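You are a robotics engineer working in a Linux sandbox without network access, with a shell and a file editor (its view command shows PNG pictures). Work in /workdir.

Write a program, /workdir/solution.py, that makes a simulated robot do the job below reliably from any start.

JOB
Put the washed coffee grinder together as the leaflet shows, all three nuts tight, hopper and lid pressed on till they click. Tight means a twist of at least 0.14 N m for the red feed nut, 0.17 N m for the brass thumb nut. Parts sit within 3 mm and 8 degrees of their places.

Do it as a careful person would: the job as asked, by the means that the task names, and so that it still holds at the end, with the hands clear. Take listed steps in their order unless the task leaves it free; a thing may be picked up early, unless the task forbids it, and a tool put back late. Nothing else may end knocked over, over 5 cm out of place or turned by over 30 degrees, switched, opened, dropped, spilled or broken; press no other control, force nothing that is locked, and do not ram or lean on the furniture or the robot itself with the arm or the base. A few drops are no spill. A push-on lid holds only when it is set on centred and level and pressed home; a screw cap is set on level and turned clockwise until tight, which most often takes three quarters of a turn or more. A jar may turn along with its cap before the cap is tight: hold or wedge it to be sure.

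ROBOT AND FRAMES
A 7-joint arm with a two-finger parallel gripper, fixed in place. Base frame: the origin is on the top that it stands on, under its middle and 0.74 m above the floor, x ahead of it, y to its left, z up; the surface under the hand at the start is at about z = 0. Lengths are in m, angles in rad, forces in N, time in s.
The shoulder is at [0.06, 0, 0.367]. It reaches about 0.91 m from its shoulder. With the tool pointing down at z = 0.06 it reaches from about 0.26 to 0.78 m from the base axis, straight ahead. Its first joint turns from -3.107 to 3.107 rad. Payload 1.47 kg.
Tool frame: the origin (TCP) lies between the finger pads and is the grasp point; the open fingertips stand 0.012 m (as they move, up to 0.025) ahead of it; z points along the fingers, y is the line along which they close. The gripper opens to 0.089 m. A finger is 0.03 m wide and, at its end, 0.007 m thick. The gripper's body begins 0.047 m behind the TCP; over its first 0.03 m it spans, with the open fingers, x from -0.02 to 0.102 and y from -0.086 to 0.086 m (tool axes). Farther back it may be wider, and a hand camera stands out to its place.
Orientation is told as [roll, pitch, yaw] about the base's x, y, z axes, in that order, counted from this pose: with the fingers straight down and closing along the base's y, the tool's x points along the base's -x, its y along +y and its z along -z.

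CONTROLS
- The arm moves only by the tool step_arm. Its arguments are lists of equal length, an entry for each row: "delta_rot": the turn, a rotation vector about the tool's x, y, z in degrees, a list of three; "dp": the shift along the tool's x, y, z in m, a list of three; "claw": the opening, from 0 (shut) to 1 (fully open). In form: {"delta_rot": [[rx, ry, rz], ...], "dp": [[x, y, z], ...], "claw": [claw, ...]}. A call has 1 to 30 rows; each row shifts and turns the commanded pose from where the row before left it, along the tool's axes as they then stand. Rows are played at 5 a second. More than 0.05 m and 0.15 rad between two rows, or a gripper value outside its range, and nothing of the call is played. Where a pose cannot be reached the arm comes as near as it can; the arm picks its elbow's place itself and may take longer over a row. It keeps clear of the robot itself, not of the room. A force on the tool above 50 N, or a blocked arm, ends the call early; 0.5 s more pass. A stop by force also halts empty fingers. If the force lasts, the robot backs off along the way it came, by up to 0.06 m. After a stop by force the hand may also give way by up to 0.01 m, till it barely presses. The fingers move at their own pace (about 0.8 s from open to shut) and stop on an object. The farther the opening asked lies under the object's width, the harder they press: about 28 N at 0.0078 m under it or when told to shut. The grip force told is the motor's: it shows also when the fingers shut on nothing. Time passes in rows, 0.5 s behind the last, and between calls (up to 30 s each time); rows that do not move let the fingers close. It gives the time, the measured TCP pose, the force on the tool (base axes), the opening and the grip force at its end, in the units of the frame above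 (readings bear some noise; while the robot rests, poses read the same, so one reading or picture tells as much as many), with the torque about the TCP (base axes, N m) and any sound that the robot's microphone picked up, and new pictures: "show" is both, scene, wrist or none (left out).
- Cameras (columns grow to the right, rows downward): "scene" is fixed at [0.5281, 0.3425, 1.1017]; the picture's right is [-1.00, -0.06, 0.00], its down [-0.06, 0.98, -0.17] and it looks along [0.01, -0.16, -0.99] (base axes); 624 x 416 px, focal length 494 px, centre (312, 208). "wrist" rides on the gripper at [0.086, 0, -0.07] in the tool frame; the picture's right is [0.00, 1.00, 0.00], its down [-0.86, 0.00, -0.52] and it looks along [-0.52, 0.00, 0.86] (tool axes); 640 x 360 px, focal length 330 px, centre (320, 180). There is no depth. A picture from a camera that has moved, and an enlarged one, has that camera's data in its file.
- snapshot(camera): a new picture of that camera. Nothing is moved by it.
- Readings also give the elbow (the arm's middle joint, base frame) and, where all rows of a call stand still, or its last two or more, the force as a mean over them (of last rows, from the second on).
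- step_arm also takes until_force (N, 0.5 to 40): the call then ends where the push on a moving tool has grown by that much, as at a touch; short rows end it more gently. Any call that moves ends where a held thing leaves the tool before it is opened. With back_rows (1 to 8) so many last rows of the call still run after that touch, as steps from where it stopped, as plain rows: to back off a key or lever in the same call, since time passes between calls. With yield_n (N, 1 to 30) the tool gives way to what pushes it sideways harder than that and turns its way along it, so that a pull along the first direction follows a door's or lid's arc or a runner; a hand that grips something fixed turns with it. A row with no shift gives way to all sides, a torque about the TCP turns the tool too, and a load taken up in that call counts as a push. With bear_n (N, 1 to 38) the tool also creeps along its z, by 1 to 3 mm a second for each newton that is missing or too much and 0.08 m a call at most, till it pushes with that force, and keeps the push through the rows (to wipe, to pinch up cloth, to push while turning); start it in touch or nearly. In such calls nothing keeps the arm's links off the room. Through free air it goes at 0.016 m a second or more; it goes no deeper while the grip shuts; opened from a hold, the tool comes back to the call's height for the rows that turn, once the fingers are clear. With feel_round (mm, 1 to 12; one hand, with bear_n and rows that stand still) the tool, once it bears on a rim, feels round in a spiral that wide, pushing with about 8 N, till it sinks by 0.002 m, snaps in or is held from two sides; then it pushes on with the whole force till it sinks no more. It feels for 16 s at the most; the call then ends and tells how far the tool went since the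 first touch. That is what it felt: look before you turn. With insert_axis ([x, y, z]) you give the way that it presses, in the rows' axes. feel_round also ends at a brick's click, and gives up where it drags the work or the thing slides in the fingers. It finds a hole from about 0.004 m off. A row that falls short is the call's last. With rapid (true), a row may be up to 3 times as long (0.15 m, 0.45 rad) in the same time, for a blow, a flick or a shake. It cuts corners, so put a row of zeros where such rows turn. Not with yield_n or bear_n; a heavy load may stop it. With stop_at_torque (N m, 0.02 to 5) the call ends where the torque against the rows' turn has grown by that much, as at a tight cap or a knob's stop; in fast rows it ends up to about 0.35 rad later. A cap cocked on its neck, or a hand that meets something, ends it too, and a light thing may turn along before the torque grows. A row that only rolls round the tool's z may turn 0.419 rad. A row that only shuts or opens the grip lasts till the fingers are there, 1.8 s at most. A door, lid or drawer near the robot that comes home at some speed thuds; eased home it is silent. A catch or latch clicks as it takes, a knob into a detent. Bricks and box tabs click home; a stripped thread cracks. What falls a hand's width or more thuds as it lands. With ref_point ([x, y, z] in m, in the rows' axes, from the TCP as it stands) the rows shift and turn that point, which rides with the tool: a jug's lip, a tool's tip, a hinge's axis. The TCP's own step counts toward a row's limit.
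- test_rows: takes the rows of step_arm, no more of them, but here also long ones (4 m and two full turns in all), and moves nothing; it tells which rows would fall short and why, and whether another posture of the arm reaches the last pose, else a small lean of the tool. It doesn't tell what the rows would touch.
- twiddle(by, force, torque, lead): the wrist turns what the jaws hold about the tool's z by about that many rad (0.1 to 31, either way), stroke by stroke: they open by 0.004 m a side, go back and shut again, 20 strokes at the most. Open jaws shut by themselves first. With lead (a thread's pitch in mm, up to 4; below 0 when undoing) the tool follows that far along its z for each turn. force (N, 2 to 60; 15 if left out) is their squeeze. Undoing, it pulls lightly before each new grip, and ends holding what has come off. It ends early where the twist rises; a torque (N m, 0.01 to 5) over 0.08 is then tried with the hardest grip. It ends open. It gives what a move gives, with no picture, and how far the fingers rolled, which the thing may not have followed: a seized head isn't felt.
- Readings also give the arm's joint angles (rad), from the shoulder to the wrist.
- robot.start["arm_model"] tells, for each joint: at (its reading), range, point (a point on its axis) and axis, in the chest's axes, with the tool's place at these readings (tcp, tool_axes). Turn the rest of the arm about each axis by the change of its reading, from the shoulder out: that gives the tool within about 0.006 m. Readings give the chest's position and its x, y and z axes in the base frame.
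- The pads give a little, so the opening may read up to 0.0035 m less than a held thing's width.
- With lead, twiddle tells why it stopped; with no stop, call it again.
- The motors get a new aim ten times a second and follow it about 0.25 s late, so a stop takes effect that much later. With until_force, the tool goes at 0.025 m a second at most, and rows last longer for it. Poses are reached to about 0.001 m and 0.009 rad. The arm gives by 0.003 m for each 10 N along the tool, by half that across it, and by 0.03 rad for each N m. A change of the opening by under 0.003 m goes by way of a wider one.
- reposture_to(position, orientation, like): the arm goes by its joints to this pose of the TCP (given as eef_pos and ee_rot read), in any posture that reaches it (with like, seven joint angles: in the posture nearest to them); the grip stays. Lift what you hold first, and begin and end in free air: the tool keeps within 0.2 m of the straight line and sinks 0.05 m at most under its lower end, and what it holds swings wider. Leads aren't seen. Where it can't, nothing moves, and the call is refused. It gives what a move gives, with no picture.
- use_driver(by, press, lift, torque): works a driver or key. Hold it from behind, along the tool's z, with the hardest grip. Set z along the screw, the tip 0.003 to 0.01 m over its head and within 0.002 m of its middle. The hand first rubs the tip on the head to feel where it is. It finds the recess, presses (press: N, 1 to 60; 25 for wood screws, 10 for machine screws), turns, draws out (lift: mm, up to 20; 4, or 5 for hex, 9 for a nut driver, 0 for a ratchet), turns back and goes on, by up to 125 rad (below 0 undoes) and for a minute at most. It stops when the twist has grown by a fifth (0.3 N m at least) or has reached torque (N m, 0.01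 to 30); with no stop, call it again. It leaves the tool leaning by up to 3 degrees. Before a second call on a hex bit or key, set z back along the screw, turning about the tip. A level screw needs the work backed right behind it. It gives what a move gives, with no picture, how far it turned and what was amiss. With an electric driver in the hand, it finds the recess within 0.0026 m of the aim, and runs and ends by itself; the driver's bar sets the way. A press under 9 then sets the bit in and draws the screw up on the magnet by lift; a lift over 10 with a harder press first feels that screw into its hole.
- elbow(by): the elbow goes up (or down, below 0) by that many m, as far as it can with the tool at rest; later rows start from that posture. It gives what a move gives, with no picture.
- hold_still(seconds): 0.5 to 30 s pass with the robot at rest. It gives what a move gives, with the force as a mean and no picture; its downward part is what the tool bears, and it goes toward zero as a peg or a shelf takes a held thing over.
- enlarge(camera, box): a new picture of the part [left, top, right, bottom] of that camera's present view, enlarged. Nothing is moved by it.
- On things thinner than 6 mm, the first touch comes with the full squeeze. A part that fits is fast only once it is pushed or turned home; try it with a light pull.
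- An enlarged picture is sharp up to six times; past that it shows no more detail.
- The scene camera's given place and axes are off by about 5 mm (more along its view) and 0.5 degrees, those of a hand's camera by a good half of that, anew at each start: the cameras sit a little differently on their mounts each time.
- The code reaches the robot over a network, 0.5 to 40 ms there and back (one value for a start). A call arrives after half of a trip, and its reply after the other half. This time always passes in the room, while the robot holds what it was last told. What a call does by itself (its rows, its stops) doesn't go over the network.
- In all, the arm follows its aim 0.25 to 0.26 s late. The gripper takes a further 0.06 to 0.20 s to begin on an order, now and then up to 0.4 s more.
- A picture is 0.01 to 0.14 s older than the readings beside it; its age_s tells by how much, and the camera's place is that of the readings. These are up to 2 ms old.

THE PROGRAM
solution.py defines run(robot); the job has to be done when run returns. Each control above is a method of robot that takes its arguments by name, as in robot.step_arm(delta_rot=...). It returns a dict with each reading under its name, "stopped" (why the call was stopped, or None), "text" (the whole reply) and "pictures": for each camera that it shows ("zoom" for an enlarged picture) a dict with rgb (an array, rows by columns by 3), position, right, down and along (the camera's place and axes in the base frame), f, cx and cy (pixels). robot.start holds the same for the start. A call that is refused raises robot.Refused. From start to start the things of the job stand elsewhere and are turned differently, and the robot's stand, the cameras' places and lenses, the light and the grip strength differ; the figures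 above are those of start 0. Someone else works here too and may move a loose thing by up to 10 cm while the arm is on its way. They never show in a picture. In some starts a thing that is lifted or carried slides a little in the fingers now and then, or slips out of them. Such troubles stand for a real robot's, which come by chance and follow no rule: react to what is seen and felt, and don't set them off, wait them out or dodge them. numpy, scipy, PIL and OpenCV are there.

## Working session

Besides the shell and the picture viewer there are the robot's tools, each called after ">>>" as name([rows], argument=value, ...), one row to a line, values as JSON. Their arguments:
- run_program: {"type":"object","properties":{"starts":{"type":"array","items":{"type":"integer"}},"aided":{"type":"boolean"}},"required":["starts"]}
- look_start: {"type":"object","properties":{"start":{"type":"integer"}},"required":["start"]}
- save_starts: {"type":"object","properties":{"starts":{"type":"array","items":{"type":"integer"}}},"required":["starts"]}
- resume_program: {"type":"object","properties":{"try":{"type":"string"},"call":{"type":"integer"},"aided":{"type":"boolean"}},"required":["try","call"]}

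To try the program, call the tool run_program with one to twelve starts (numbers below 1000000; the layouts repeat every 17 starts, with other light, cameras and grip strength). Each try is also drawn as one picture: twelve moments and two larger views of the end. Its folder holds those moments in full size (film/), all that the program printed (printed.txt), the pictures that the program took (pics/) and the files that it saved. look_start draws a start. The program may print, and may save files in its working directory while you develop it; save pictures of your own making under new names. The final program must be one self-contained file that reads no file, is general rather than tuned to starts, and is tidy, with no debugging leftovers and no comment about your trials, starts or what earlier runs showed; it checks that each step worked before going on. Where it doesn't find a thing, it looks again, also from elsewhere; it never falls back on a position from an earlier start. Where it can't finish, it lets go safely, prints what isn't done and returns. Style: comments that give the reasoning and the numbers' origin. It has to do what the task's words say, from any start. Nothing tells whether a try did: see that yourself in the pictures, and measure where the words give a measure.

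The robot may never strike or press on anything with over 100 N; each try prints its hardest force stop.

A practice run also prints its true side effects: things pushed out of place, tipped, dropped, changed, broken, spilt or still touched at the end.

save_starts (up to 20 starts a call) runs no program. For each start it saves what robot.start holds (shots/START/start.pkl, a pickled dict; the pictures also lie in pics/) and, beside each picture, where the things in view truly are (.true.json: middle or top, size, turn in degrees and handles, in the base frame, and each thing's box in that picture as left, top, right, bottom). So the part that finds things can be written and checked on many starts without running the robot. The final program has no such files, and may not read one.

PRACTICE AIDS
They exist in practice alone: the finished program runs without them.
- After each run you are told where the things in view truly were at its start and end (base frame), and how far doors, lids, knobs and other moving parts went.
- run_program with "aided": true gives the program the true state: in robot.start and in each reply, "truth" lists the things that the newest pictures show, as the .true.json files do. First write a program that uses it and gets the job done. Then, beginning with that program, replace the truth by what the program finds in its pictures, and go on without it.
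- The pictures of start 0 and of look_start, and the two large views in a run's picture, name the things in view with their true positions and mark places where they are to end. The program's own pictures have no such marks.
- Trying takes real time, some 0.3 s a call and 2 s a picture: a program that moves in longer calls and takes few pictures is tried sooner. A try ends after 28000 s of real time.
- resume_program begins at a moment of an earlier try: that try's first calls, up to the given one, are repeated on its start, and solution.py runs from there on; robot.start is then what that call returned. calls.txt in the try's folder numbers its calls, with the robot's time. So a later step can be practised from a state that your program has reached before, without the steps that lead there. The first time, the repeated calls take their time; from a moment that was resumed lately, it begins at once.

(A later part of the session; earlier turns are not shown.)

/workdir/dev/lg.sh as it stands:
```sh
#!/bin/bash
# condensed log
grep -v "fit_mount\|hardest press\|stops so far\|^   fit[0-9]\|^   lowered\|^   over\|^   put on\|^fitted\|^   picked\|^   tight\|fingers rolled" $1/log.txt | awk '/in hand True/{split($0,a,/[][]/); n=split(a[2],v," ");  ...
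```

```bash
cd /workdir; for s in 29 1 2 3; do echo "== $s"; sed -n '/fitted: orange/,$p' runs/026_start$s/log.txt | grep -v "^   fit[0-9]\|in hand\|picked\|swung\|over t" | cut -c1-900; done
```

```text
== 29
fitted: orange scale ring
     > t1331.6 z 189.9 w 55.4 stopped in row 9: touch {'heard': 'snap'}
   lowered t1332 [ -0.47  -1.22 127.71] r[-0.06  0.03 14.86] F [-1.5 -0.1 -1.8]
   put on t1335 wall 1533 #738 p [ 377.4 -118.4  246.6] err [-0.16  0.36  0.6 ] w 62.4 F [0.3 0.2 0. ] tw 0.0 lean 0.0 q7 -0.0
fitted: bean hopper
   lowered t1372 [ -0.07  -0.3  193.01] r[ 0.39  0.17 29.82] F [-0.6 -0.8  0.4]
   put on t1376 wall 1584 #775 p [ 373.5 -116.8  265.3] err [-0.75 -0.01  0.3 ] w 23.8 F [ 0.2 -0.3 -0.2] tw 0.0 lean -0.2 q7 -0.0
     > t1384.0 z 240.6 w 0.0 stopped in row 8: touch {'heard': 'snap'}
   pressed t1385 wall 1594 #781 p [ 376.8 -118.8  266.5] err [-0.36 -0.18  1.05] w 0.0 F [-0.4  0.  -0.5] tw 0.0 lean 0.0 q7 0.0
   press (-0.2,-0.4,246.4|-0.0,-0.5,0.4) (0.1,-0.3,246.6|0.6,-0.1,-0.4) (-0.0,-0.3,240.6|-0.4,-0.4,0.9 snap) (0.0,-0.1,266.5|-0.3,-0.3,-0.5)
fitted: grinder lid
   TRUTH done [('bean hopper', array([ -0.37,  -0.81, 162.  ])), ('grinder lid', array([ -0.37,  -0.81, 203.  ]))]
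     > t1395.4 z 241.2 w 0.0  {'heard': 'pop'}
   SHEAR (0.5,0.3,240.6|-1.8,-0.6,4.7) (0.6,0.1,240.6|-2.9,0.7,4.8) (2.0,0.2,241.2|-2.0,-0.1,5.2 pop)
   TRUTH sheared [('bean hopper', array([ -0.37,  -0.81, 162.  ])), ('grinder lid', array([  0.3 ,  -0.06, 203.  ]))]
   press (-0.1,-0.6,246.5|0.5,-0.2,1.0) (0.3,0.9,246.3|-0.3,-0.4,-0.9) (0.3,-0.6,246.2|0.3,0.0,0.3) (-0.2,-0.2,246.4|0.3,0.0,0.1) (-0.1,-0.1,246.9|-0.0,0.3,-0.2) (-0.2,-0.0,240.8|-0.9,0.5,-0.5) (-0.1,-0.1,240.8|0.2,0.0,0.1) (0.0,0.1,240.8|-0.5,-0.5,2.2) (0.2,0.1,240.8|-1.6,-1.0,4.9) (-0.1,-0.0,240.7|-0.5,-0.0,3.7) (-0.1,-0.0,240.7|-1.0,-0.4,6.1) (-0.1,-0.0,240.7|-0.7,-0.6,6.2) (0.0,0.1,240.7|-1.7,-1.2,8.2) (0.0,0.1,240.7|-1.9,-1.1,8.1) (-0.1,-0.0,240.7|-0.7,-0.8,9.3) (-0.1,-0.0,240.7|-1.8,-1.1,11.4) (0.0,0.1,240.7|-1.6,-1.4,11.3) (-0.1,0.1,240.7|-0.8,-0.6,12.9) (-0.1,0.1,240.7|-0.8,-0.8,12.4) (-0.1,-0.0,240.7|-1.7,-1.3,14.9) (0.0,0.1,240.7|-2.7,-1.9,16.8) (-0.1,0.1,240.7|-1.2,-0.9,15.5) (-0.1,0.1,240.7|-1.6,-1.8,17.9) (-0.1,0.1,240.7|-1.6,-1.2,18.0) (-0.1,0.1,240.7|-1.7,-1.2,19.7) (-0.1,-0.0,240.7|-2.8,0.9,21.0) (-0.1,0.1,240.7|-2.0,-1.3,21.6) (0.0,0.1,240.7|-2.8,-2.1,23.4) (-0.1,0.1,240
    it does not click
   TRUTH re-pressed False [('bean hopper', array([ -0.37,  -0.81, 163.  ])), ('grinder lid', array([ -0.37,  -0.81, 205.  ]))]
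   gripped  t1447 wall 1744 #839 p [ 377.  -119.   228.9] err [-0.08 -1.17  0.65] w 18.8 F [ 0.5 -0.1  0. ] tw -0.0 lean 0.0 q7 0.0
   lifted  t1448 wall 1746 #840 p [ 376.6 -118.5  231.2] err [-0.48 -0.67 -0.05] w 18.8 F [-0.5 -1.  -0.7] tw -0.0 lean 0.0 q7 0.0
   TRUTH lifted 3 [('bean hopper', array([ -1.11,  -0.14, 166.  ])), ('grinder lid', array([ -1.11,  -0.14, 207.  ]))]
   lowered  t1450 wall 1751 #843 p [ 376.8 -118.6  228.8] err [-0.28 -0.77  0.  ] w 18.8 F [ 0.6 -0.2  0.9] tw -0.0 lean 0.0 q7 0.0
   let go  t1452 wall 1755 #845 p [ 375.4 -119.8  253.9] err [-1.45 -1.06  0.21] w 25.0 F [-1.  -0.3  0.4] tw 0.0 lean 0.0 q7 0.0
   TRUTH let go [('bean hopper', array([ -0.37,  -0.81, 163.  ])), ('grinder lid', array([ -0.37,  -0.81, 205.  ]))]
   press (-0.4,-0.7,246.8|0.1,-0.3,-0.4) (0.4,-0.6,246.6|-0.5,-0.5,0.5) (-0.0,0.5,245.5|-0.5,-0.5,-0.5) (-0.5,0.4,247.0|0.1,-0.8,0.3) (0.1,-0.6,246.7|-0.1,-0.3,-0.1) (0.4,-0.3,241.8|0.4,-0.2,1.6) (0.4,-0.3,241.8|-0.2,-0.2,0.8) (0.6,-0.2,241.6|-0.5,-0.0,2.3) (0.6,-0.2,241.6|-0.0,0.2,2.4) (1.1,-0.2,241.4|-0.3,-0.4,3.9) (0.2,-0.4,240.5|-0.2,-0.5,3.6) (0.2,-0.3,240.5|-1.0,-0.5,5.6) (0.2,-0.4,240.5|-1.0,-0.8,6.4) (0.2,-0.4,240.5|-0.8,-0.5,6.4) (0.2,-0.4,240.5|-1.4,-1.0,8.4) (0.2,-0.3,240.5|-2.6,-1.4,11.1) (0.3,-0.3,240.5|-0.4,-0.3,9.7) (0.3,-0.3,240.5|-1.2,-1.0,12.1) (0.4,-0.3,240.5|-2.2,-1.5,14.3) (0.4,-0.3,240.5|-2.4,-1.5,14.2) (0.3,-0.3,240.5|-1.4,-1.3,15.5) (0.4,-0.3,240.5|-2.0,-1.5,17.2) (0.4,-0.3,240.5|-2.1,-1.4,17.7) (0.3,-0.3,240.5|-1.7,-0.4,18.8) (0.3,-0.3,240.5|-1.7,-1.3,18.8) (0.2,-0.4,240.5|-0.4,-0.6,19.7) (0.2,-0.4,240.5|-0.6,-1.0,19.3) (0.3,-0.5,240.5|-2.6,0.9,21.6) (0.2,-0.4,24
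    it does not click
   TRUTH pressed False [('bean hopper', array([ -0.37,  -0.81, 163.  ])), ('grinder lid', array([ -0.37,  -0.81, 205.  ]))]
   gripped  t1502 wall 1856 #893 p [ 376.8 -118.9  229.2] err [-0.05 -0.16  0.51] w 18.9 F [-0.6 -0.9  0.8] tw -0.0 lean -0.0 q7 0.0
   lifted  t1504 wall 1859 #894 p [ 377.1 -118.   237.5] err [0.25 0.74 0.81] w 18.9 F [ 0.8 -0.3 -0.8] tw -0.0 lean -0.0 q7 0.0
   TRUTH lifted 8 [('bean hopper', array([ -0.44,   0.61, 172.  ])), ('grinder lid', array([ -0.44,   0.61, 213.  ]))]
   lowered  t1506 wall 1865 #897 p [ 377.2 -118.5  229.1] err [0.35 0.24 0.  ] w 18.9 F [ 0.6 -0.1  1.2] tw -0.0 lean -0.0 q7 0.0
   let go  t1509 wall 1867 #899 p [ 376.9 -118.4  252.7] err [ 0.05  0.34 -0.99] w 24.9 F [-0.4  0.3 -0.2] tw -0.0 lean -0.0 q7 0.0
   TRUTH let go [('bean hopper', array([  0.3 ,  -0.06, 163.  ])), ('grinder lid', array([  0.3 ,  -0.06, 205.  ]))]
   press (-0.3,-0.0,246.2|-0.7,0.6,-0.3) (-0.2,0.1,241.8|-0.4,0.5,1.0) (-0.2,0.1,241.8|-0.2,-0.2,0.4) (-0.1,0.2,241.6|-0.1,-0.3,2.2) (0.2,0.3,241.2|-0.5,-0.4,3.8) (0.3,0.4,241.3|-0.1,-0.1,4.0) (-0.3,-0.0,240.6|-0.3,0.0,3.3) (-0.3,0.0,240.6|-1.3,-0.4,5.3) (0.0,0.2,240.7|-2.2,-1.3,7.4) (-0.2,0.1,240.6|-2.1,-1.0,8.7) (-0.2,0.1,240.6|-1.8,-1.0,9.1) (-0.4,0.0,240.6|-0.9,-2.0,10.2) (-0.4,0.0,240.6|-0.3,-1.6,9.8) (-0.3,-0.0,240.6|-1.2,-1.0,11.9) (-0.3,0.0,240.6|-2.4,-1.3,14.0) (-0.3,0.0,240.6|-2.5,-1.5,13.7) (-0.2,0.1,240.6|-2.9,-1.8,16.7) (-0.3,-0.0,240.6|-2.8,-1.6,16.8) (-0.3,-0.0,240.6|-2.5,-2.0,17.2) (-0.3,-0.0,240.6|-1.6,-0.8,18.7) (-0.3,-0.0,240.6|-1.7,-1.4,18.4) (-0.5,-0.0,240.6|-0.8,-1.0,20.1) (-0.5,-0.0,240.6|-0.5,-1.0,19.9) (-0.5,-0.0,240.6|-1.4,-1.4,21.5) (-0.4,-0.1,240.6|-3.5,0.1,23.8) (-0.5,-0.1,240.6|-0.7,-0.9,23.1) (-0.5,-0.2,240.6|-2.4,0.8,25.4) (-0.5,-0.1,240.6|-1.7,-1.3,25.6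) 
    it does not click
   TRUTH pressed False [('bean hopper', array([ -0.37,  -0.81, 163.  ])), ('grinder lid', array([ -0.37,  -0.81, 205.  ]))]
the grinder is assembled
== 1
fitted: orange scale ring
     > t1232.9 z 189.8 w 55.6 stopped in row 9: touch {'heard': 'snap'}
   lowered t1233 [  0.09  -0.25 127.68] r[  -0.06    0.25 -149.97] F [ 0.  -0.3 -1.4]
   put on t1236 wall 1331 #666 p [ 409.2 -288.2  246. ] err [ 0.51  0.14 -0.  ] w 62.4 F [ 0.7 -0.2  0.3] tw 0.1 lean 0.0 q7 -0.1
fitted: bean hopper
   width 7.1 for 18.6
   width 7.1 for 18.6
grinder lid: the fingers did not close on it
   lowered t1299 [ -0.12   0.11 190.2 ] r[  0.01   0.24 120.03] F [-1.2  1.3  1.3]
   put on t1303 wall 1390 #725 p [ 408.8 -288.8  264.4] err [-1.12 -0.14 -0.6 ] w 23.9 F [ 0.7 -0.6 -0.4] tw 0.1 lean -0.0 q7 -0.1
     > t1324.7 z 239.6 w 0.0  {'heard': 'snap'}
   pressed t1326 wall 1438 #746 p [ 407.7 -286.   258.6] err [0. 0. 0.] w 0.0 F [ 0.1 -0.6 -0.8] tw -0.0 lean 0.0 q7 -0.0
   press (0.6,-0.9,245.9|0.3,0.8,-0.3) (-0.5,-0.5,245.9|0.4,0.8,0.1) (0.9,0.1,247.0|-0.4,-1.1,0.3) (-0.2,0.5,246.4|-0.1,-0.3,0.0) (-0.2,0.3,246.4|-0.3,-0.1,-0.2) (-0.5,0.3,240.6|0.4,0.7,0.6) (-1.0,-0.3,240.5|0.3,0.4,2.1) (-1.0,-0.3,240.5|0.2,0.9,2.6) (-0.7,0.0,240.8|-0.5,-0.2,4.2) (-0.5,0.1,240.8|-0.8,0.3,4.5) (-0.6,0.4,240.8|0.5,-1.6,6.7) (-0.6,0.2,240.7|-0.3,-0.3,7.7) (-0.5,0.1,240.7|-0.1,-0.7,7.7) (-0.5,0.1,240.7|0.2,-0.4,7.7) (-0.4,0.2,240.7|-0.3,-0.5,9.4) (-0.4,0.3,240.6|-0.0,-1.8,11.1) (-0.4,0.3,240.6|0.1,-1.7,11.2) (-0.4,0.2,239.6|0.2,-3.2,11.8 snap) (-0.6,-2.4,258.6|0.3,0.5,-0.8)
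fitted: grinder lid
   TRUTH done [('bean hopper', array([ -0.26,  -0.06, 162.  ])), ('grinder lid', array([ -0.26,  -0.06, 202.  ]))]
     > t1342.6 z 239.7 w 0.0  {'heard': 'pop'}
   SHEAR (-0.3,-0.8,239.6|-1.2,-1.4,4.0) (-0.3,-0.8,239.6|-0.8,-1.1,3.8) (-0.4,-0.7,239.6|-1.0,-1.1,3.8) (-0.4,-0.7,239.6|-1.2,-1.4,4.1) (-0.4,-0.7,239.6|-0.8,-1.7,4.1) (-0.1,-0.8,239.7|-2.4,-0.5,3.2) (-0.1,-0.8,239.6|-2.4,-1.7,7.2) (-0.1,-0.8,239.6|-2.4,-1.6,6.9) (1.2,-0.8,239.7|-2.2,-1.0,7.1 pop)
   TRUTH sheared [('bean hopper', array([ -0.26,  -0.06, 163.  ])), ('grinder lid', array([ -0.26,  -0.06, 203.  ]))]
   press (-0.1,0.9,246.3|-0.5,0.0,0.3) (0.0,0.6,245.9|1.2,0.0,-0.7) (-0.3,0.1,246.9|-0.3,-0.2,-0.6) (0.2,0.2,240.7|-0.3,-0.3,0.4) (0.3,0.1,240.6|0.3,0.2,1.0) (0.3,0.3,240.6|0.1,-0.1,2.3) (0.2,0.8,240.3|-0.1,-0.1,4.2) (0.6,0.1,240.3|-0.3,0.1,3.8) (0.3,0.5,239.2|0.1,-1.0,4.7) (0.3,0.5,239.2|0.1,-1.2,5.3) (0.3,0.5,239.2|0.8,-0.8,6.1) (0.3,0.5,239.2|1.0,-1.7,8.2) (0.3,0.5,239.2|-0.1,-0.4,7.7) (0.3,0.5,239.2|-0.5,-1.3,9.3) (0.3,0.6,239.2|-0.0,-2.3,11.4) (0.3,0.5,239.2|0.3,-0.2,10.8) (0.3,0.5,239.2|0.6,-1.0,12.5) (0.3,0.5,239.2|0.6,-1.0,12.5) (0.3,0.5,239.2|0.5,-2.1,14.3) (0.3,0.5,239.2|-0.9,-2.5,16.0) (0.3,0.4,239.2|1.1,-0.8,15.5) (0.3,0.5,239.2|-0.0,-1.1,16.7) (0.3,0.5,239.2|0.1,-0.7,16.7) (0.3,0.5,239.2|0.1,-1.5,18.8) (0.3,0.5,239.2|0.2,-2.0,18.6) (0.3,0.5,239.2|0.4,-2.8,20.8) (0.3,0.5,239.2|0.9,-1.9,21.6) (0.3,0.5,239.2|0.9,-1.9,21.7) (0.3,0.5,239.2|1.2,-2.4,23.7) (0.3,0.5,239.2|-0.3,-2.7,
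    it does not click
   TRUTH re-pressed False [('bean hopper', array([ -0.26,  -0.06, 163.  ])), ('grinder lid', array([ -0.26,  -0.06, 203.  ]))]
   gripped  t1396 wall 1617 #812 p [ 408.9 -288.2  228.5] err [ 0.8  -1.01  0.33] w 18.5 F [ 0.3 -0.2 -0.7] tw -0.0 lean 0.0 q7 -0.0
   lifted  t1396 wall 1619 #813 p [ 408.6 -288.   231.4] err [ 0.5  -0.81  0.23] w 18.5 F [ 0.2 -0.1 -1.4] tw -0.0 lean 0.0 q7 -0.0
   TRUTH lifted 3 [('bean hopper', array([  0.51,  -0.71, 166.  ])), ('grinder lid', array([  0.51,  -0.71, 206.  ]))]
   lowered  t1398 wall 1624 #816 p [ 409.1 -288.7  228.4] err [ 1.   -1.51  0.  ] w 18.5 F [ 0.3 -0.1  1.9] tw -0.0 lean 0.0 q7 -0.0
   let go  t1400 wall 1626 #818 p [ 409.  -288.6  252.6] err [ 0.15 -0.39 -1.06] w 24.8 F [ 0.8  0.2 -0.2] tw -0.0 lean 0.0 q7 -0.0
   TRUTH let go [('bean hopper', array([ -0.26,  -0.06, 163.  ])), ('grinder lid', array([ -0.26,  -0.06, 203.  ]))]
   press (0.2,0.8,246.4|-0.5,0.7,-0.3) (0.2,1.0,246.7|-0.0,0.1,0.2) (-0.2,0.0,245.6|-0.5,0.0,0.3) (-0.6,0.1,240.6|0.1,-0.1,-0.2) (-0.7,0.2,240.5|-0.1,-0.1,2.1) (-0.7,0.2,240.5|-0.1,0.0,2.4) (0.0,0.2,240.2|-0.0,0.4,4.1) (-0.5,-0.2,240.1|0.3,-0.3,4.2) (-0.5,0.1,239.5|-0.0,-1.2,5.4) (-0.5,0.1,239.5|0.2,-0.9,5.3) (-0.5,-0.1,239.5|0.8,-0.1,6.1) (-0.6,0.3,239.6|0.4,-3.2,8.8) (-0.5,-0.0,239.5|-0.5,-0.5,7.7) (-0.5,-0.0,239.5|-0.5,-1.1,9.4) (-0.5,-0.0,239.5|-0.2,-0.8,9.8) (-0.6,0.2,239.5|1.7,-3.2,12.1) (-0.6,0.2,239.5|0.6,-3.3,13.7) (-0.5,0.1,239.5|0.8,-0.8,12.6) (-0.5,0.1,239.5|1.0,-2.0,14.6) (-0.5,-0.0,239.5|-0.7,-1.3,14.2) (-0.4,0.1,239.5|-0.6,-1.8,15.4) (-0.5,-0.0,239.6|-0.1,0.4,15.0) (-0.5,0.1,239.5|1.3,-1.4,17.3) (-0.5,-0.0,239.5|0.5,-1.7,18.7) (-0.5,-0.0,239.5|-0.1,-1.7,18.6) (-0.5,0.1,239.5|0.2,-2.5,20.5) (-0.5,-0.0,239.5|0.9,-1.9,22.3) (-0.5,0.1,239.5|1.1,-1.8,21.9) (-0.5,-0.0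,239.5|-0.3
    it does not click
   TRUTH pressed False [('bean hopper', array([ -0.26,  -0.06, 163.  ])), ('grinder lid', array([ -0.26,  -0.06, 203.  ]))]
   gripped  t1452 wall 1749 #868 p [ 409.2 -288.3  228.1] err [0.18 0.55 0.09] w 18.4 F [-0.5 -0.1  0.6] tw 0.0 lean 0.0 q7 -0.0
   lifted  t1454 wall 1751 #869 p [ 408.5 -289.2  236.7] err [-0.52 -0.35  0.69] w 18.4 F [ 0.4  0.4 -1. ] tw 0.0 lean 0.0 q7 -0.0
   TRUTH lifted 8 [('bean hopper', array([  0.39,   0.7 , 172.  ])), ('grinder lid', array([  1.15,   0.06, 212.  ]))]
   lowered  t1457 wall 1757 #872 p [ 408.8 -288.5  228.1] err [-0.22  0.35  0.  ] w 18.4 F [ 0.2 -0.2  0.2] tw 0.0 lean 0.0 q7 -0.0
   let go  t1459 wall 1759 #874 p [ 408.2 -287.8  254. ] err [-0.65  0.41  0.34] w 24.7 F [ 1.   1.  -0.7] tw 0.0 lean 0.0 q7 -0.0
   TRUTH let go [('bean hopper', array([ -0.26,  -0.06, 163.  ])), ('grinder lid', array([ -0.26,  -0.06, 203.  ]))]
   press (0.8,-0.2,246.3|0.6,-0.1,0.0) (0.1,0.2,246.1|0.9,-0.1,0.2) (0.0,0.2,240.8|0.0,-0.3,1.1) (-0.0,0.4,240.7|0.1,-0.3,1.5) (-0.1,0.3,240.7|0.3,-0.3,2.6) (-0.2,0.7,240.4|0.1,-0.2,3.9) (-0.2,0.7,240.5|0.3,-0.3,4.2) (0.1,1.2,239.5|-0.6,0.2,4.4) (0.1,1.2,239.5|-0.8,0.0,4.5) (-0.0,1.2,239.5|0.8,0.1,6.0) (-0.0,1.2,239.5|0.8,-0.1,6.2) (0.1,1.1,239.5|-0.8,-0.6,7.2) (-0.0,1.3,239.4|1.1,-2.1,9.9) (-0.0,1.3,239.4|1.4,-2.3,9.9) (-0.0,1.3,239.4|0.2,-2.6,11.8) (-0.0,1.2,239.5|0.6,-1.1,12.6) (-0.0,1.2,239.5|0.3,-0.9,12.6) (0.1,1.2,239.4|0.5,-1.9,14.7) (0.1,1.2,239.4|0.9,-1.9,14.5) (0.1,1.2,239.4|-0.4,-2.0,15.7) (0.1,1.1,239.5|-0.1,-1.0,16.8) (0.1,1.1,239.5|-0.3,-0.5,17.1) (0.1,1.2,239.5|0.2,-2.0,18.9) (0.1,1.2,239.4|-0.0,-2.7,20.9) (0.1,1.1,239.5|0.8,-0.8,20.1) (0.1,1.1,239.5|0.9,-0.7,20.3) (0.1,1.1,239.5|-0.9,-0.8,21.0) (0.1,1.1,239.5|-0.5,-1.7,23.1) (0.1,1.2,239.5|-0.2,-1.4,23.4)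 (0.1,1.2,239.4|0
    it does not click
   TRUTH pressed False [('bean hopper', array([ -0.26,  -0.06, 163.  ])), ('grinder lid', array([ -0.26,  -0.06, 203.  ]))]
the grinder is assembled
== 2
fitted: orange scale ring
   lowered t1050 [  0.28   0.09 135.24] r[  0.06  -0.12 -90.  ] F [-0.4  0.   0.2]
   spiral True 2 (0.2,-0.1,132.8|-2,2,0|0.01) (0.2,0.0,132.7|0,0,-0|0.03)
     > t1053.3 z 190.1 w 55.7 stopped in row 5: touch {'heard': 'snap'}
   lowered t1053 [ -0.22   0.23 127.74] r[ -0.07  -0.16 -90.  ] F [-0.7 -0.3 -0.9]
   base now [ 336.56 -268.89    0.  ] r[ 0.    0.   42.24]
   put on t1074 wall 1171 #525 p [ 315.7 -292.2  271.9] err [ 1.02 -0.25 -0.25] w 62.2 F [0.  0.2 0.3] tw -1.4 lean 0.0 q7 1.4
fitted: bean hopper
   lowered t1115 [ -0.04  -0.29 189.95] r[   0.02   -0.06 -104.91] F [-0.8  0.3  1. ]
   put on t1119 wall 1212 #561 p [ 335.6 -266.6  265.5] err [ 0.83 -0.93  0.5 ] w 24.7 F [ 0.2 -0.5 -0.1] tw -0.1 lean -0.2 q7 0.1
     > t1140.5 z 239.5 w 0.0  {'heard': 'snap'}
   pressed t1141 wall 1251 #580 p [ 335.1 -266.9  264.4] err [ 0.03 -0.54 -0.78] w 0.0 F [ 0.2 -0.7 -0.3] tw -0.0 lean -0.0 q7 0.0
   press (0.4,-0.5,246.4|-0.3,0.6,0.2) (-0.6,-0.9,246.6|0.6,0.2,-0.3) (-1.2,-0.0,246.3|-0.1,-0.7,0.6) (0.1,0.6,246.3|-0.4,0.1,-0.5) (0.5,-0.2,246.4|-0.6,-0.1,-0.8) (0.2,0.5,240.8|-0.7,0.5,0.9) (0.1,0.4,240.8|-0.2,0.3,0.3) (0.2,0.3,240.7|-0.1,0.2,2.5) (0.2,0.0,240.6|-0.1,1.3,5.0) (0.2,0.0,240.6|-0.2,1.3,5.0) (0.2,-0.1,240.6|-0.3,2.3,6.7) (0.0,-0.0,240.5|0.4,2.0,8.4) (0.0,-0.0,240.5|0.5,2.2,8.5) (0.2,0.0,240.5|-0.9,2.1,9.9) (0.4,-0.0,240.3|-0.9,3.0,12.0) (0.2,0.3,239.5|0.1,0.1,8.8 snap) (0.3,2.5,264.4|-0.3,-0.7,-0.3)
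fitted: grinder lid
   TRUTH done [('bean hopper', array([ -0.49,   0.29, 162.  ])), ('grinder lid', array([ -0.49,   0.29, 202.  ]))]
     > t1152.9 z 239.9 w 0.0  {'heard': 'pop'}
   SHEAR (-0.8,2.0,239.5|-1.4,2.5,6.0) (-0.7,2.1,239.5|-1.9,1.6,3.9) (-0.7,2.1,239.5|-1.8,1.4,4.6) (0.4,1.0,239.9|-1.2,1.0,4.5 pop)
   TRUTH sheared [('bean hopper', array([  0.25,  -0.38, 162.  ])), ('grinder lid', array([  0.25,  -0.38, 202.  ]))]
   press (-1.6,-1.1,247.1|0.2,0.5,-0.0) (-0.5,-0.2,247.0|1.0,0.8,-0.6) (-0.6,0.0,246.0|-0.1,0.1,-0.1) (1.1,0.4,245.9|0.4,0.0,0.6) (0.2,-0.5,245.8|0.6,0.5,-0.0) (0.0,-0.0,239.6|-0.0,-0.5,0.2) (-0.0,-0.1,239.6|-0.4,0.9,2.1) (-0.0,-0.1,239.6|0.1,0.5,2.5) (0.0,-0.3,239.6|-0.3,1.6,4.9) (0.0,-0.3,239.6|-0.2,2.1,4.5) (-0.0,-0.7,239.6|-0.3,2.4,6.7) (0.0,-0.3,239.5|-0.7,1.9,7.9) (-0.0,-0.4,239.5|0.3,1.9,8.2) (0.0,-0.2,239.6|-0.1,0.0,8.7) (0.0,-0.2,239.6|0.1,0.6,8.8) (-0.0,-0.3,239.6|-0.2,1.1,10.7) (-0.0,-0.3,239.5|-0.2,2.3,13.0) (-0.0,-0.3,239.5|0.8,1.7,14.3) (0.0,-0.2,239.5|-1.0,1.3,15.7) (0.0,-0.2,239.5|-0.8,1.0,15.8) (0.0,-0.2,239.5|-1.1,1.1,15.8) (0.0,-0.2,239.5|-1.1,1.8,17.7) (0.1,-0.2,239.5|-1.4,2.2,17.5) (0.0,-0.2,239.5|-0.5,1.3,19.2) (0.0,-0.2,239.5|-0.6,2.2,20.9) (0.0,-0.2,239.5|-0.5,2.3,21.5) (-0.0,-0.3,239.5|-0.5,3.3,23.2) (0.0,-0.2,239.5|0.7,2.4,24.3) (0.0,-0.2,239.5|0.1,2.2,24.3) (-0
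    it does not click
   TRUTH re-pressed False [('bean hopper', array([ -0.49,   0.29, 163.  ])), ('grinder lid', array([ -0.49,   0.29, 203.  ]))]
   gripped  t1205 wall 1394 #639 p [ 336.6 -270.2  229.2] err [ 0.93 -2.32  0.8 ] w 18.9 F [-0.1  0.6  1. ] tw 0.0 lean 0.0 q7 0.0
   lifted  t1206 wall 1397 #640 p [ 336.7 -269.3  231.3] err [ 1.03 -1.42 -0.1 ] w 18.9 F [-1.  -1.  -1.2] tw -0.0 lean 0.0 q7 0.0
   TRUTH lifted 3 [('bean hopper', array([ -0.49,   0.29, 165.  ])), ('grinder lid', array([ -0.49,   0.29, 205.  ]))]
   lowered  t1207 wall 1403 #643 p [ 337.1 -270.1  229.1] err [ 1.43 -2.22  0.  ] w 18.9 F [-0.4  0.8  0.8] tw -0.0 lean 0.0 q7 0.0
   let go  t1210 wall 1405 #645 p [ 337.2 -270.2  254.3] err [ 0.64 -1.31  0.88] w 24.7 F [0.8 0.3 0. ] tw 0.0 lean 0.0 q7 0.0
   TRUTH let go [('bean hopper', array([  0.25,  -0.38, 163.  ])), ('grinder lid', array([  0.25,  -0.38, 203.  ]))]
   press (-0.5,0.3,245.3|0.2,-0.3,-0.5) (0.3,-0.3,246.5|-0.5,-0.1,-0.3) (0.2,-0.1,245.2|0.1,0.3,0.1) (-0.5,-0.1,240.6|1.2,0.6,-0.2) (0.6,0.3,240.7|-0.2,-0.2,2.7) (0.6,0.3,240.6|-0.6,-0.1,2.6) (0.7,-0.1,240.3|-0.3,-0.1,4.2) (0.5,-0.2,239.4|-0.5,0.9,3.8) (0.5,-0.2,239.4|-0.2,1.6,4.9) (0.6,-0.3,239.4|-0.4,1.1,5.2) (0.5,-0.2,239.4|0.4,-0.2,4.4) (0.5,-0.2,239.4|0.7,0.7,6.1) (0.5,-0.2,239.4|0.6,1.6,8.6) (0.5,-0.2,239.4|0.3,1.8,8.8) (0.5,-0.3,239.4|0.1,3.1,10.8) (0.5,-0.2,239.4|-0.5,1.1,11.1) (0.5,-0.2,239.4|-0.0,1.0,11.2) (0.5,-0.2,239.4|-0.4,2.1,13.6) (0.5,-0.2,239.4|-0.6,2.1,13.2) (0.5,-0.2,239.4|-0.5,2.9,15.5) (0.5,-0.2,239.4|0.1,2.2,16.5) (0.5,-0.1,239.4|-1.0,2.4,18.0) (0.4,-0.0,239.4|-0.6,0.4,17.4) (0.6,-0.2,239.4|-1.1,2.7,20.0) (0.5,-0.1,239.4|-0.6,2.1,21.3) (0.5,-0.1,239.4|-0.6,2.8,23.4) (0.4,-0.0,239.4|0.3,1.4,22.7) (0.4,-0.0,239.4|0.5,1.3,22.4) (0.4,-0.0,239.4|0.4,2.4,24.7) (0.4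,-0.0,
    it does not click
   TRUTH pressed False [('bean hopper', array([ -0.49,   0.29, 163.  ])), ('grinder lid', array([ -0.49,   0.29, 203.  ]))]
   gripped  t1263 wall 1554 #696 p [ 337.4 -269.5  228.5] err [0.05 0.13 0.1 ] w 18.8 F [ 0.6  0.9 -0.1] tw -0.0 lean -0.0 q7 0.0
   lifted  t1264 wall 1559 #697 p [ 337.  -269.7  235.5] err [-0.35 -0.07 -0.9 ] w 18.8 F [-0.8  0.5 -0.6] tw 0.0 lean -0.0 q7 0.0
   TRUTH lifted 8 [('bean hopper', array([ -0.49,   0.29, 171.  ])), ('grinder lid', array([ -0.49,   0.29, 211.  ]))]
   lowered  t1267 wall 1567 #700 p [ 337.4 -270.2  228.2] err [ 0.05 -0.57  0.  ] w 18.8 F [-0.3  0.4  1. ] tw 0.0 lean -0.0 q7 0.0
   let go  t1269 wall 1570 #702 p [ 334.2 -269.9  254.3] err [-2.36 -1.01  0.88] w 24.6 F [ 0.6 -0.2  0.5] tw 0.0 lean 0.0 q7 0.0
   TRUTH let go [('bean hopper', array([ -0.49,   0.29, 163.  ])), ('grinder lid', array([ -0.49,   0.29, 203.  ]))]
   press (1.3,1.1,246.1|0.4,-0.2,0.6) (-0.0,-0.8,246.1|-0.6,-0.5,-0.1) (-0.4,0.1,246.3|0.1,0.4,0.1) (0.1,-0.7,246.2|-0.7,0.8,0.5) (1.1,-0.1,246.3|-0.3,-0.6,-0.1) (0.4,-0.2,240.7|0.4,-0.1,-0.4) (0.4,-0.4,240.6|0.2,0.1,2.4) (0.5,-0.3,240.5|0.1,-0.1,2.7) (0.3,-0.6,239.9|-0.2,0.2,3.9) (0.4,-0.7,240.0|-0.1,0.3,3.9) (0.3,-0.6,239.5|-0.3,0.4,3.5) (0.3,-0.6,239.5|0.1,0.3,3.2) (0.3,-0.6,239.5|-0.3,1.6,5.3) (0.3,-0.5,239.5|0.4,0.9,6.5) (0.3,-0.5,239.5|0.9,0.9,6.5) (0.3,-0.7,239.5|0.5,1.5,8.7) (0.3,-0.6,239.5|-1.3,2.0,9.9) (0.3,-0.6,239.5|-1.1,1.8,10.3) (0.3,-0.6,239.5|-0.2,0.8,11.4) (0.3,-0.6,239.5|-0.1,1.8,12.8) (0.3,-0.6,239.5|-0.4,2.2,13.6) (0.3,-0.5,239.5|0.9,1.3,14.8) (0.3,-0.7,239.5|-0.2,4.0,17.8) (0.3,-0.6,239.5|0.5,2.5,16.8) (0.3,-0.6,239.5|-1.5,2.4,18.4) (0.3,-0.5,239.5|-0.3,0.6,17.9) (0.3,-0.5,239.5|-0.3,1.2,19.7) (0.3,-0.5,239.4|-0.3,2.3,21.5) (0.2,-0.5,239.5|0.1,1.4,22.6) (0.2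,-0.5,239
    it does not click
   TRUTH pressed False [('bean hopper', array([  0.25,  -0.38, 163.  ])), ('grinder lid', array([  0.25,  -0.38, 203.  ]))]
the grinder is assembled
== 3
fitted: orange scale ring
     > t1159.7 z 190.6 w 54.7 stopped in row 9: touch {'heard': 'snap'}
   lowered t1160 [ -0.08   0.18 127.66] r[  -0.07   -0.36 -120.16] F [ 0.6  0.7 -2.3]
   put on t1164 wall 1238 #601 p [421.3 312.1 246.9] err [ 0.3  -0.28  0.9 ] w 61.9 F [ 0.6  0.  -0.5] tw 0.1 lean -0.0 q7 -0.1
fitted: bean hopper
   lowered t1196 [  0.49   0.34 190.  ] r[  -0.17    0.07 -105.27] F [-0.3 -0.8  1. ]
   put on t1200 wall 1274 #634 p [421.  313.  264.2] err [ 0.58  1.31 -0.8 ] w 25.0 F [ 0.  -0.4 -0.8] tw 0.1 lean -0.0 q7 -0.1
     > t1221.7 z 239.6 w 0.1  {'heard': 'snap'}
   pressed t1222 wall 1323 #655 p [419.1 310.3 258.5] err [0. 0. 0.] w 0.1 F [ 0.  -0.1  0.6] tw -0.0 lean -0.0 q7 -0.0
   press (-0.4,0.5,246.6|-0.3,-0.6,-1.1) (0.3,0.3,246.2|-0.1,0.2,0.4) (0.1,-0.4,246.1|0.3,1.1,0.5) (-0.4,0.4,246.5|-0.9,0.6,0.8) (-0.0,-0.7,246.4|-0.0,-0.0,-0.3) (0.5,-0.8,240.8|-0.3,0.3,0.4) (-0.3,-0.4,240.7|0.6,-0.2,2.4) (-0.3,-0.4,240.7|-0.0,-0.1,2.3) (-0.1,-0.5,240.6|-0.8,0.0,4.2) (-0.0,-0.5,240.6|-0.5,0.3,4.4) (-0.1,-0.4,240.6|0.3,-0.5,5.1) (0.5,-0.6,240.6|-0.9,0.3,5.8) (0.5,-0.8,240.5|-0.9,1.2,7.4) (0.4,-0.7,240.5|-0.4,-0.2,6.9) (0.5,-0.7,240.5|-1.0,-0.2,8.8) (0.6,-0.6,240.4|-1.9,0.5,10.8) (0.6,-0.6,240.5|-2.0,0.4,11.2) (0.3,-0.7,239.6|-1.9,0.6,11.9 snap) (-2.0,0.3,258.5|-0.1,-0.1,0.6)
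fitted: grinder lid
   TRUTH done [('bean hopper', array([ -0.07,   0.34, 162.  ])), ('grinder lid', array([ -0.07,   0.34, 202.  ]))]
     > t1231.9 z 239.8 w 0.1  {'heard': 'pop'}
   SHEAR (-1.0,-0.2,239.5|-2.9,0.2,4.1) (-1.0,-0.2,239.5|-3.0,0.2,3.8) (0.6,-0.3,239.8|-2.1,0.0,5.8 pop)
   TRUTH sheared [('bean hopper', array([  0.8 ,   0.84, 162.  ])), ('grinder lid', array([  0.8 ,   0.84, 202.  ]))]
   press (0.9,-0.4,245.8|-0.5,0.1,-0.6) (0.1,-0.5,245.6|0.2,-0.3,-0.1) (-0.0,0.5,245.8|0.7,-0.5,0.2) (0.1,-0.6,246.7|-0.1,-0.3,-0.1) (-0.5,0.8,246.5|0.2,0.8,-0.0) (-0.5,0.8,239.4|-1.0,0.1,0.0) (-0.3,0.8,239.4|0.2,0.5,0.1) (-0.3,0.8,239.4|-0.5,0.1,2.1) (-0.2,0.7,239.4|-1.6,0.7,4.3) (-0.1,0.7,239.4|-1.6,0.6,4.1) (-0.3,0.7,239.4|-0.8,1.4,6.1) (-0.3,0.7,239.4|-2.3,0.8,7.5) (-0.3,0.7,239.4|-1.7,0.1,7.1) (-0.3,0.7,239.4|-2.0,0.6,9.1) (-0.3,0.7,239.4|-1.8,0.0,9.0) (-0.2,0.7,239.3|-2.6,0.6,10.9) (-0.3,0.7,239.4|-1.7,1.3,12.2) (-0.3,0.7,239.4|-1.0,-0.4,11.5) (-0.3,0.7,239.4|-2.1,-0.4,13.4) (-0.3,0.7,239.4|-1.0,0.7,14.5) (-0.3,0.7,239.4|-1.0,0.8,14.3) (-0.3,0.7,239.4|-2.0,0.7,16.4) (-0.3,0.7,239.4|-2.2,0.9,16.2) (-0.3,0.7,239.3|-3.2,1.2,18.1) (-0.4,0.7,239.4|0.0,-0.2,16.8) (-0.4,0.7,239.4|-0.5,0.3,18.4) (-0.4,0.7,239.4|-1.6,1.0,20.3) (-0.4,0.7,239.4|-1.5,0.4,20.3) (-0.4,0.6,239.4|-2.7,1.0,21.9) (-
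    it does not click
   TRUTH re-pressed False [('bean hopper', array([ -0.07,   0.34, 163.  ])), ('grinder lid', array([ -0.07,   0.34, 203.  ]))]
   gripped  t1288 wall 1478 #717 p [420.  311.6 228.5] err [-0.48  0.25 -0.46] w 18.8 F [-1.   0.2  1.2] tw 0.0 lean 0.0 q7 -0.1
   lifted  t1289 wall 1480 #718 p [420.3 311.6 231.5] err [-0.18  0.25 -0.46] w 18.8 F [ 0.9  0.4 -0.5] tw 0.0 lean 0.0 q7 -0.1
   TRUTH lifted 3 [('bean hopper', array([  0.43,  -0.52, 166.  ])), ('grinder lid', array([  0.43,  -0.52, 206.  ]))]
   lowered  t1291 wall 1487 #721 p [420.6 311.9 228.5] err [0.12 0.55 0.  ] w 18.8 F [ 0.4 -0.5  1.6] tw 0.0 lean 0.0 q7 -0.1
   let go  t1293 wall 1490 #723 p [420.7 312.7 253.5] err [0.37 0.81 0.05] w 24.7 F [-0.4  0.3 -0.1] tw -0.0 lean -0.0 q7 -0.0
   TRUTH let go [('bean hopper', array([  0.43,  -0.52, 163.  ])), ('grinder lid', array([  0.43,  -0.52, 203.  ]))]
   press (0.6,0.2,245.5|-0.0,-0.4,-1.4) (0.6,0.2,245.8|-0.0,-0.7,0.1) (-0.5,-0.4,245.9|-0.5,-0.6,-0.5) (-0.5,-0.0,246.9|-0.6,-0.4,-0.2) (0.3,0.1,246.1|-0.7,-0.5,-0.8) (-0.2,0.4,240.8|-0.1,0.4,0.9) (-0.2,0.4,240.8|0.0,0.2,-0.2) (-0.1,0.4,240.7|-0.4,0.3,2.5) (0.2,0.4,240.4|-0.4,-0.0,4.0) (0.2,0.4,240.5|-0.2,0.1,4.3) (0.2,0.4,240.5|-0.4,-0.0,3.7) (1.0,0.1,239.4|-0.3,-0.1,4.3) (0.8,0.2,239.4|1.3,-0.6,5.2) (0.8,0.2,239.4|0.8,-0.4,4.9) (0.9,0.1,239.4|0.2,-0.5,7.0) (0.9,0.1,239.4|-0.1,-0.4,6.9) (0.9,0.1,239.4|-0.3,0.0,9.0) (0.9,0.1,239.4|-0.8,-0.3,9.0) (1.0,0.1,239.4|-1.4,0.6,10.8) (1.0,0.1,239.4|-3.1,0.5,12.6) (1.0,0.1,239.4|-2.9,0.8,12.3) (1.0,0.1,239.4|-2.0,1.3,13.9) (1.0,0.1,239.4|-2.2,0.3,15.3) (1.0,0.1,239.4|-1.9,-0.2,15.5) (1.0,0.1,239.4|-2.9,0.3,17.2) (0.9,0.1,239.4|-1.1,0.8,16.5) (0.9,0.1,239.4|-1.8,0.8,18.6) (0.8,0.0,239.4|-1.2,1.3,20.0) (0.8,0.2,239.4|-1.8,-0.2,19.8) (0.8,0.1,239.4|-
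    it does not click
   TRUTH pressed False [('bean hopper', array([ -0.07,   0.34, 163.  ])), ('grinder lid', array([ -0.07,   0.34, 203.  ]))]
   gripped  t1349 wall 1636 #778 p [420.2 311.4 228.9] err [-0.07  0.47  0.85] w 18.7 F [-0.2 -0.4 -0.4] tw 0.0 lean -0.0 q7 -0.0
   lifted  t1351 wall 1639 #779 p [420.2 311.4 236.6] err [-0.07  0.47  0.55] w 18.7 F [ 0.   0.  -1.8] tw 0.0 lean -0.0 q7 -0.0
   TRUTH lifted 8 [('bean hopper', array([  0.43,  -0.52, 171.  ])), ('grinder lid', array([  0.43,  -0.52, 211.  ]))]
   lowered  t1354 wall 1646 #782 p [420.6 311.6 228.8] err [0.33 0.67 0.  ] w 18.7 F [-0.3 -0.6  0.1] tw 0.0 lean -0.0 q7 -0.0
   let go  t1356 wall 1648 #784 p [420.1 312.6 252.9] err [-0.23  0.71 -0.55] w 24.8 F [ 0.  -0.1  0.5] tw 0.0 lean 0.0 q7 -0.0
   TRUTH let go [('bean hopper', array([  1.3 ,  -0.02, 163.  ])), ('grinder lid', array([  1.3 ,  -0.02, 203.  ]))]
   press (0.9,0.4,246.1|0.2,-0.3,-0.0) (-0.2,0.3,246.2|-0.5,-0.2,0.0) (0.2,-0.1,240.6|0.2,0.0,0.8) (0.3,-0.0,240.5|-0.2,-0.1,1.5) (0.3,-0.0,240.4|-0.1,0.1,2.4) (0.5,-0.1,240.3|-0.4,0.1,3.8) (0.5,-0.1,240.3|-0.3,0.2,4.2) (1.1,-0.3,239.5|-0.5,0.1,4.6) (1.1,-0.3,239.5|-0.2,0.8,5.8) (1.1,-0.3,239.5|-0.4,0.5,6.0) (1.0,-0.2,239.5|-0.4,-0.2,6.9) (1.0,-0.2,239.5|-0.2,-0.3,6.8) (1.1,-0.3,239.5|-2.0,1.8,9.2) (1.1,-0.3,239.5|-2.3,0.2,10.9) (1.0,-0.2,239.5|-0.2,0.5,10.3) (1.1,-0.3,239.5|-2.8,0.6,12.5) (1.1,-0.3,239.5|-0.7,0.9,12.2) (1.0,-0.2,239.5|-0.9,-0.2,13.5) (1.0,-0.2,239.5|-0.7,-0.1,13.1) (1.0,-0.2,239.5|-1.5,0.2,15.1) (1.1,-0.3,239.5|-2.7,0.6,17.2) (1.0,-0.2,239.5|-0.7,0.7,16.9) (1.0,-0.2,239.5|-1.9,0.9,18.4) (1.1,-0.3,239.5|-1.6,0.8,18.5) (1.1,-0.3,239.5|-2.7,1.2,20.3) (1.0,-0.2,239.5|-3.3,0.1,22.1) (1.0,-0.2,239.5|-0.6,0.4,20.8) (1.0,-0.2,239.5|-1.9,0.4,22.5) (1.0,-0.2,239.5|-1.7,0.7,22.7) 
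    it does not click
   TRUTH pressed False [('bean hopper', array([  0.8 ,   0.84, 163.  ])), ('grinder lid', array([  0.8 ,   0.84, 203.  ]))]
the grinder is assembled
```

```bash
cd /workdir; for s in 29 1 2 3; do echo "== $s"; dev/lg.sh runs/026_start$s 130 | sed '/put on t.*wall 1.*lid/q' | grep -v "press (\|TRUTH\|gripped\|lifted \|let go\|SHEAR\|not click\|swung\|heard\|pressed\|survey\|calibrated\|wall \[\|parts 14\|  lowered" ; done; grep -B6 -A3 "width 7.1" runs/026_start1/log.txt | cut -c1-150 | head -14
```

```text
== 29
   base [ 376.39 -119.33   -0.  ] r[  0.    -0.   -48.04] mount [-2.18 -2.05 -1.21] r[-0.15 -0.56  0.29] [  5.5  -12.82   0.  ]
   spiral True 2 (0.2,-0.1,107.3|-0,-0,-0|0.03) (0.2,-0.1,107.3|0,0,0|-0.01)
   spiral False 61 (0.2,-0.3,75.5|-2,-1,6|0.00) (0.2,-0.3,75.5|-2,-1,6|0.00) (0.2,-0.2,75.4|-3,1,6|0.00) (0.2,-0.3,75.5|-2,-2,6|0.
   base now [ 376.25 -119.16   -0.  ] r[  0.    -0.   -48.04]
   spiral True 2 (0.5,0.3,118.0|-0,-0,-0|-0.02) (0.4,0.4,118.0|0,-0,0|0.00)
   base now [ 376.48 -119.31   -0.  ] r[  0.    -0.   -47.96]
   MOVED burr carrier [ 592.53 -178.35] -> [ 546.24 -196.88] #350
   spiral True 2 (0.5,0.2,124.9|0,-0,-2|-0.01) (0.5,0.2,125.0|-0,-0,-2|0.00)
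   spiral True 4 (0.2,0.0,107.5|-1,-1,3|0.00) (0.2,0.0,107.4|-1,-1,2|0.01) (0.3,-0.0,107.3|-2,-1,5|0.00) (0.2,-0.2,104.5|1,-1,-1|0
   base now [ 376.87 -118.8    -0.  ] r[  0.    -0.   -47.87]
   base now [ 376.61 -119.     -0.  ] r[  0.    -0.   -47.68]
   spiral True 7 (0.9,0.6,135.9|-1,-1,4|0.03) (0.9,0.6,135.8|-1,-0,4|0.03) (0.7,0.3,135.3|-2,-1,4|0.05) (0.6,0.2,135.0|-2,-1,5|0.1
   spiral True 25 (0.2,0.7,133.0|-2,-0,4|-0.01) (0.3,0.7,133.0|-1,-0,4|0.02) (0.2,0.8,132.9|-1,0,4|-0.02) (0.2,0.7,132.9|-3,-1,5|0
   base now [ 376.46 -118.9    -0.  ] r[  0.    -0.   -47.62]
   set down tilt 0 t812 wall 776 #549 p [407.3  63.6 154.7] err [-2.3 -1.7  0.8] w 68.6 F [ 0.2 -0.6  0. ] tw -0.0 lean -0.0 q7 0.
   base now [ 376.95 -118.9    -0.  ] r[  0.    -0.   -47.94]
   spiral True 7 (-59.7,-0.4,135.1|-0,-3,3|0.00) (-59.7,-0.6,135.0|-2,-2,6|0.01) (-59.7,-0.7,134.8|-1,-2,5|0.00) (-59.7,-0.8,134.7
   base now [ 376.71 -118.38   -0.  ] r[  0.    -0.   -47.97]
   base now [ 376.85 -118.74   -0.  ] r[  0.    -0.   -47.94]
the grinder is assembled
== 1
   base [ 408.65 -287.94    0.  ] r[   0.     -0.   -139.92] mount [-0.88 -1.11  2.25] r[0.1  0.47 0.21] [ 7.83  6.69 -0.  ]
   set down tilt 0 t108 wall 101 #81 p [ 138.  -304.5  141.6] err [-1.5  1.7  0.1] w 39.4 F [-0.2 -0.5  0.1] tw 1.5 lean -0.6 q7 -
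   spiral True 2 (0.3,-66.1,52.0|-3,0,0|0.04) (0.3,-66.0,51.9|-1,1,-0|-0.02)
   base now [ 408.6  -288.17    0.  ] r[   0.    -0.  -139.9]
   width 45.4 for 57.5
burr carrier: the fingers no longer hold it
   recover t529 wall 453 #320 p [ 567.8 -366.3  118.7] err [-0.24  0.24 -0.63] w 45.4 F [0.8 1.1 0.1] tw -1.2 lean -0.0 q7 1.1
     > t530.0 z 118.6 w 45.4 stopped in row 2: the held thing left the tool; the commanded pose is now the measured one 
   spiral True 6 (0.3,-0.1,110.3|0,-2,4|0.04) (0.3,0.0,110.3|0,-2,5|-0.02) (0.3,0.2,110.3|0,-2,4|-0.19) (0.2,0.2,110.3|0,-2,5|0.13
   base now [ 408.44 -288.08    0.  ] r[   0.     -0.   -139.91]
     > t648.3 z 128.6 w 33.1 stopped in row 5: the held thing left the tool; the commanded pose is now the measured one 
ring burr: it has slipped out of the fingers
   recover t648 wall 575 #412 p [ 655.9 -446.8  128.6] err [0. 0. 0.] w 33.1 F [-0.2  1.   0.5] tw -0.1 lean 0.4 q7 0.4
   spiral True 3 (59.6,0.5,134.3|-0,-2,4|0.01) (59.9,0.5,132.3|-0,-0,-0|0.01) (59.9,0.5,132.3|-0,-0,-0|-0.02)
   base now [ 408.85 -288.21    0.  ] r[   0.     -0.   -139.85]
   width 7.1 for 18.6
   width 7.1 for 18.6
grinder lid: the fingers did not close on it
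   recover t1257 wall 1346 #683 p [393.2 -52.6 131.4] err [-0.49  0.09  0.9 ] w 30.0 F [-0.3 -0.4 -0.6] tw -0.1 lean -0.0 q7 0.1
the grinder is assembled
== 2
   base [ 336.66 -268.77    0.  ] r[ 0.   0.  42.3] mount [-1.01 -1.22  0.54] r[ 0.13 -0.16 -0.46] [-1.82  7.45 -0.  ]
   ARM ROOM 30 #70 [-0.43  0.37 -0.32  2.37  0.33  0.35 -0.19]
   spiral True 2 (0.2,-0.1,132.8|-2,2,0|0.01) (0.2,0.0,132.7|0,0,-0|0.03)
   base now [ 336.56 -268.89    0.  ] r[ 0.    0.   42.24]
the grinder is assembled
== 3
   base [420.   312.09   0.  ] r[ 0.   -0.   59.94] mount [ 2.26 -1.52 12.75] r[-0.2   0.04  0.05] [ 2.73  2.9  -0.  ]
   width 15.0 for 27.6
   width 15.0 for 27.6
grounds chute: the fingers did not close on it
   recover t81 wall 70 #63 p [277.  152.5 137.8] err [-1.42 -0.74  1.01] w 38.8 F [ 0.3 -0.3  0.7] tw 0.4 lean -0.0 q7 -0.6
   spiral True 11 (-59.2,0.1,135.0|-2,1,4|0.01) (-59.3,0.0,134.9|-2,1,4|-0.03) (-59.4,0.0,134.8|-2,1,5|-0.03) (-59.5,0.0,134.8|-3,
   base now [420.33 311.91   0.  ] r[ 0.   -0.   60.04]
   spiral True 2 (0.3,0.1,133.7|-0,-0,-0|-0.02) (0.4,0.2,133.8|-1,-1,-0|0.00)
   base now [420.52 311.98   0.  ] r[ 0.   -0.   59.92]
   spiral True 10 (-59.5,-0.2,135.0|-2,1,4|0.02) (-59.6,-0.1,134.9|-2,1,4|-0.02) (-59.6,-0.1,134.8|-3,1,4|-0.01) (-59.7,-0.0,134.8
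   base now [420.35 312.     0.  ] r[ 0.   -0.   60.01]
   spiral True 2 (60.1,-0.2,132.2|-0,-0,-0|0.00) (60.1,-0.2,132.2|-0,0,-0|-0.01)
   base now [420.33 311.89   0.  ] r[ 0.   -0.   59.94]
the grinder is assembled
   lowered t1233 [  0.09  -0.25 127.68] r[  -0.06    0.25 -149.97] F [ 0.  -0.3 -1.4]
   fit108 see_on_seat share 0.95 delta [-0.16  0.36 -1.07] r[-0.19 -0.17  0.  ] 
   put on t1236 wall 1331 #666 p [ 409.2 -288.2  246. ] err [ 0.51  0.14 -0.  ] w 62.4 F [ 0.7 -0.2  0.3] tw 0.1 lean 0.0 q7 -0.1
fitted: bean hopper
   fit109 measure share 0.98 delta [-0.08  0.05 -0.  ] r[-0. -0. -0.] 
   fit110 measure share 0.96 delta [ 0.12 -0.03 -0.  ] r[-0. -0. -0.] 
   width 7.1 for 18.6
   width 7.1 for 18.6
grinder lid: the fingers did not close on it
   recover t1257 wall 1346 #683 p [393.2 -52.6 131.4] err [-0.49  0.09  0.9 ] w 30.0 F [-0.3 -0.4 -0.6] tw -0.1 lean -0.0 q7 0.1
   fit111 examine share 0.99 delta [ 0.25 -0.34 -0.37] r[0.   0.15 0.56] tilt 0
```

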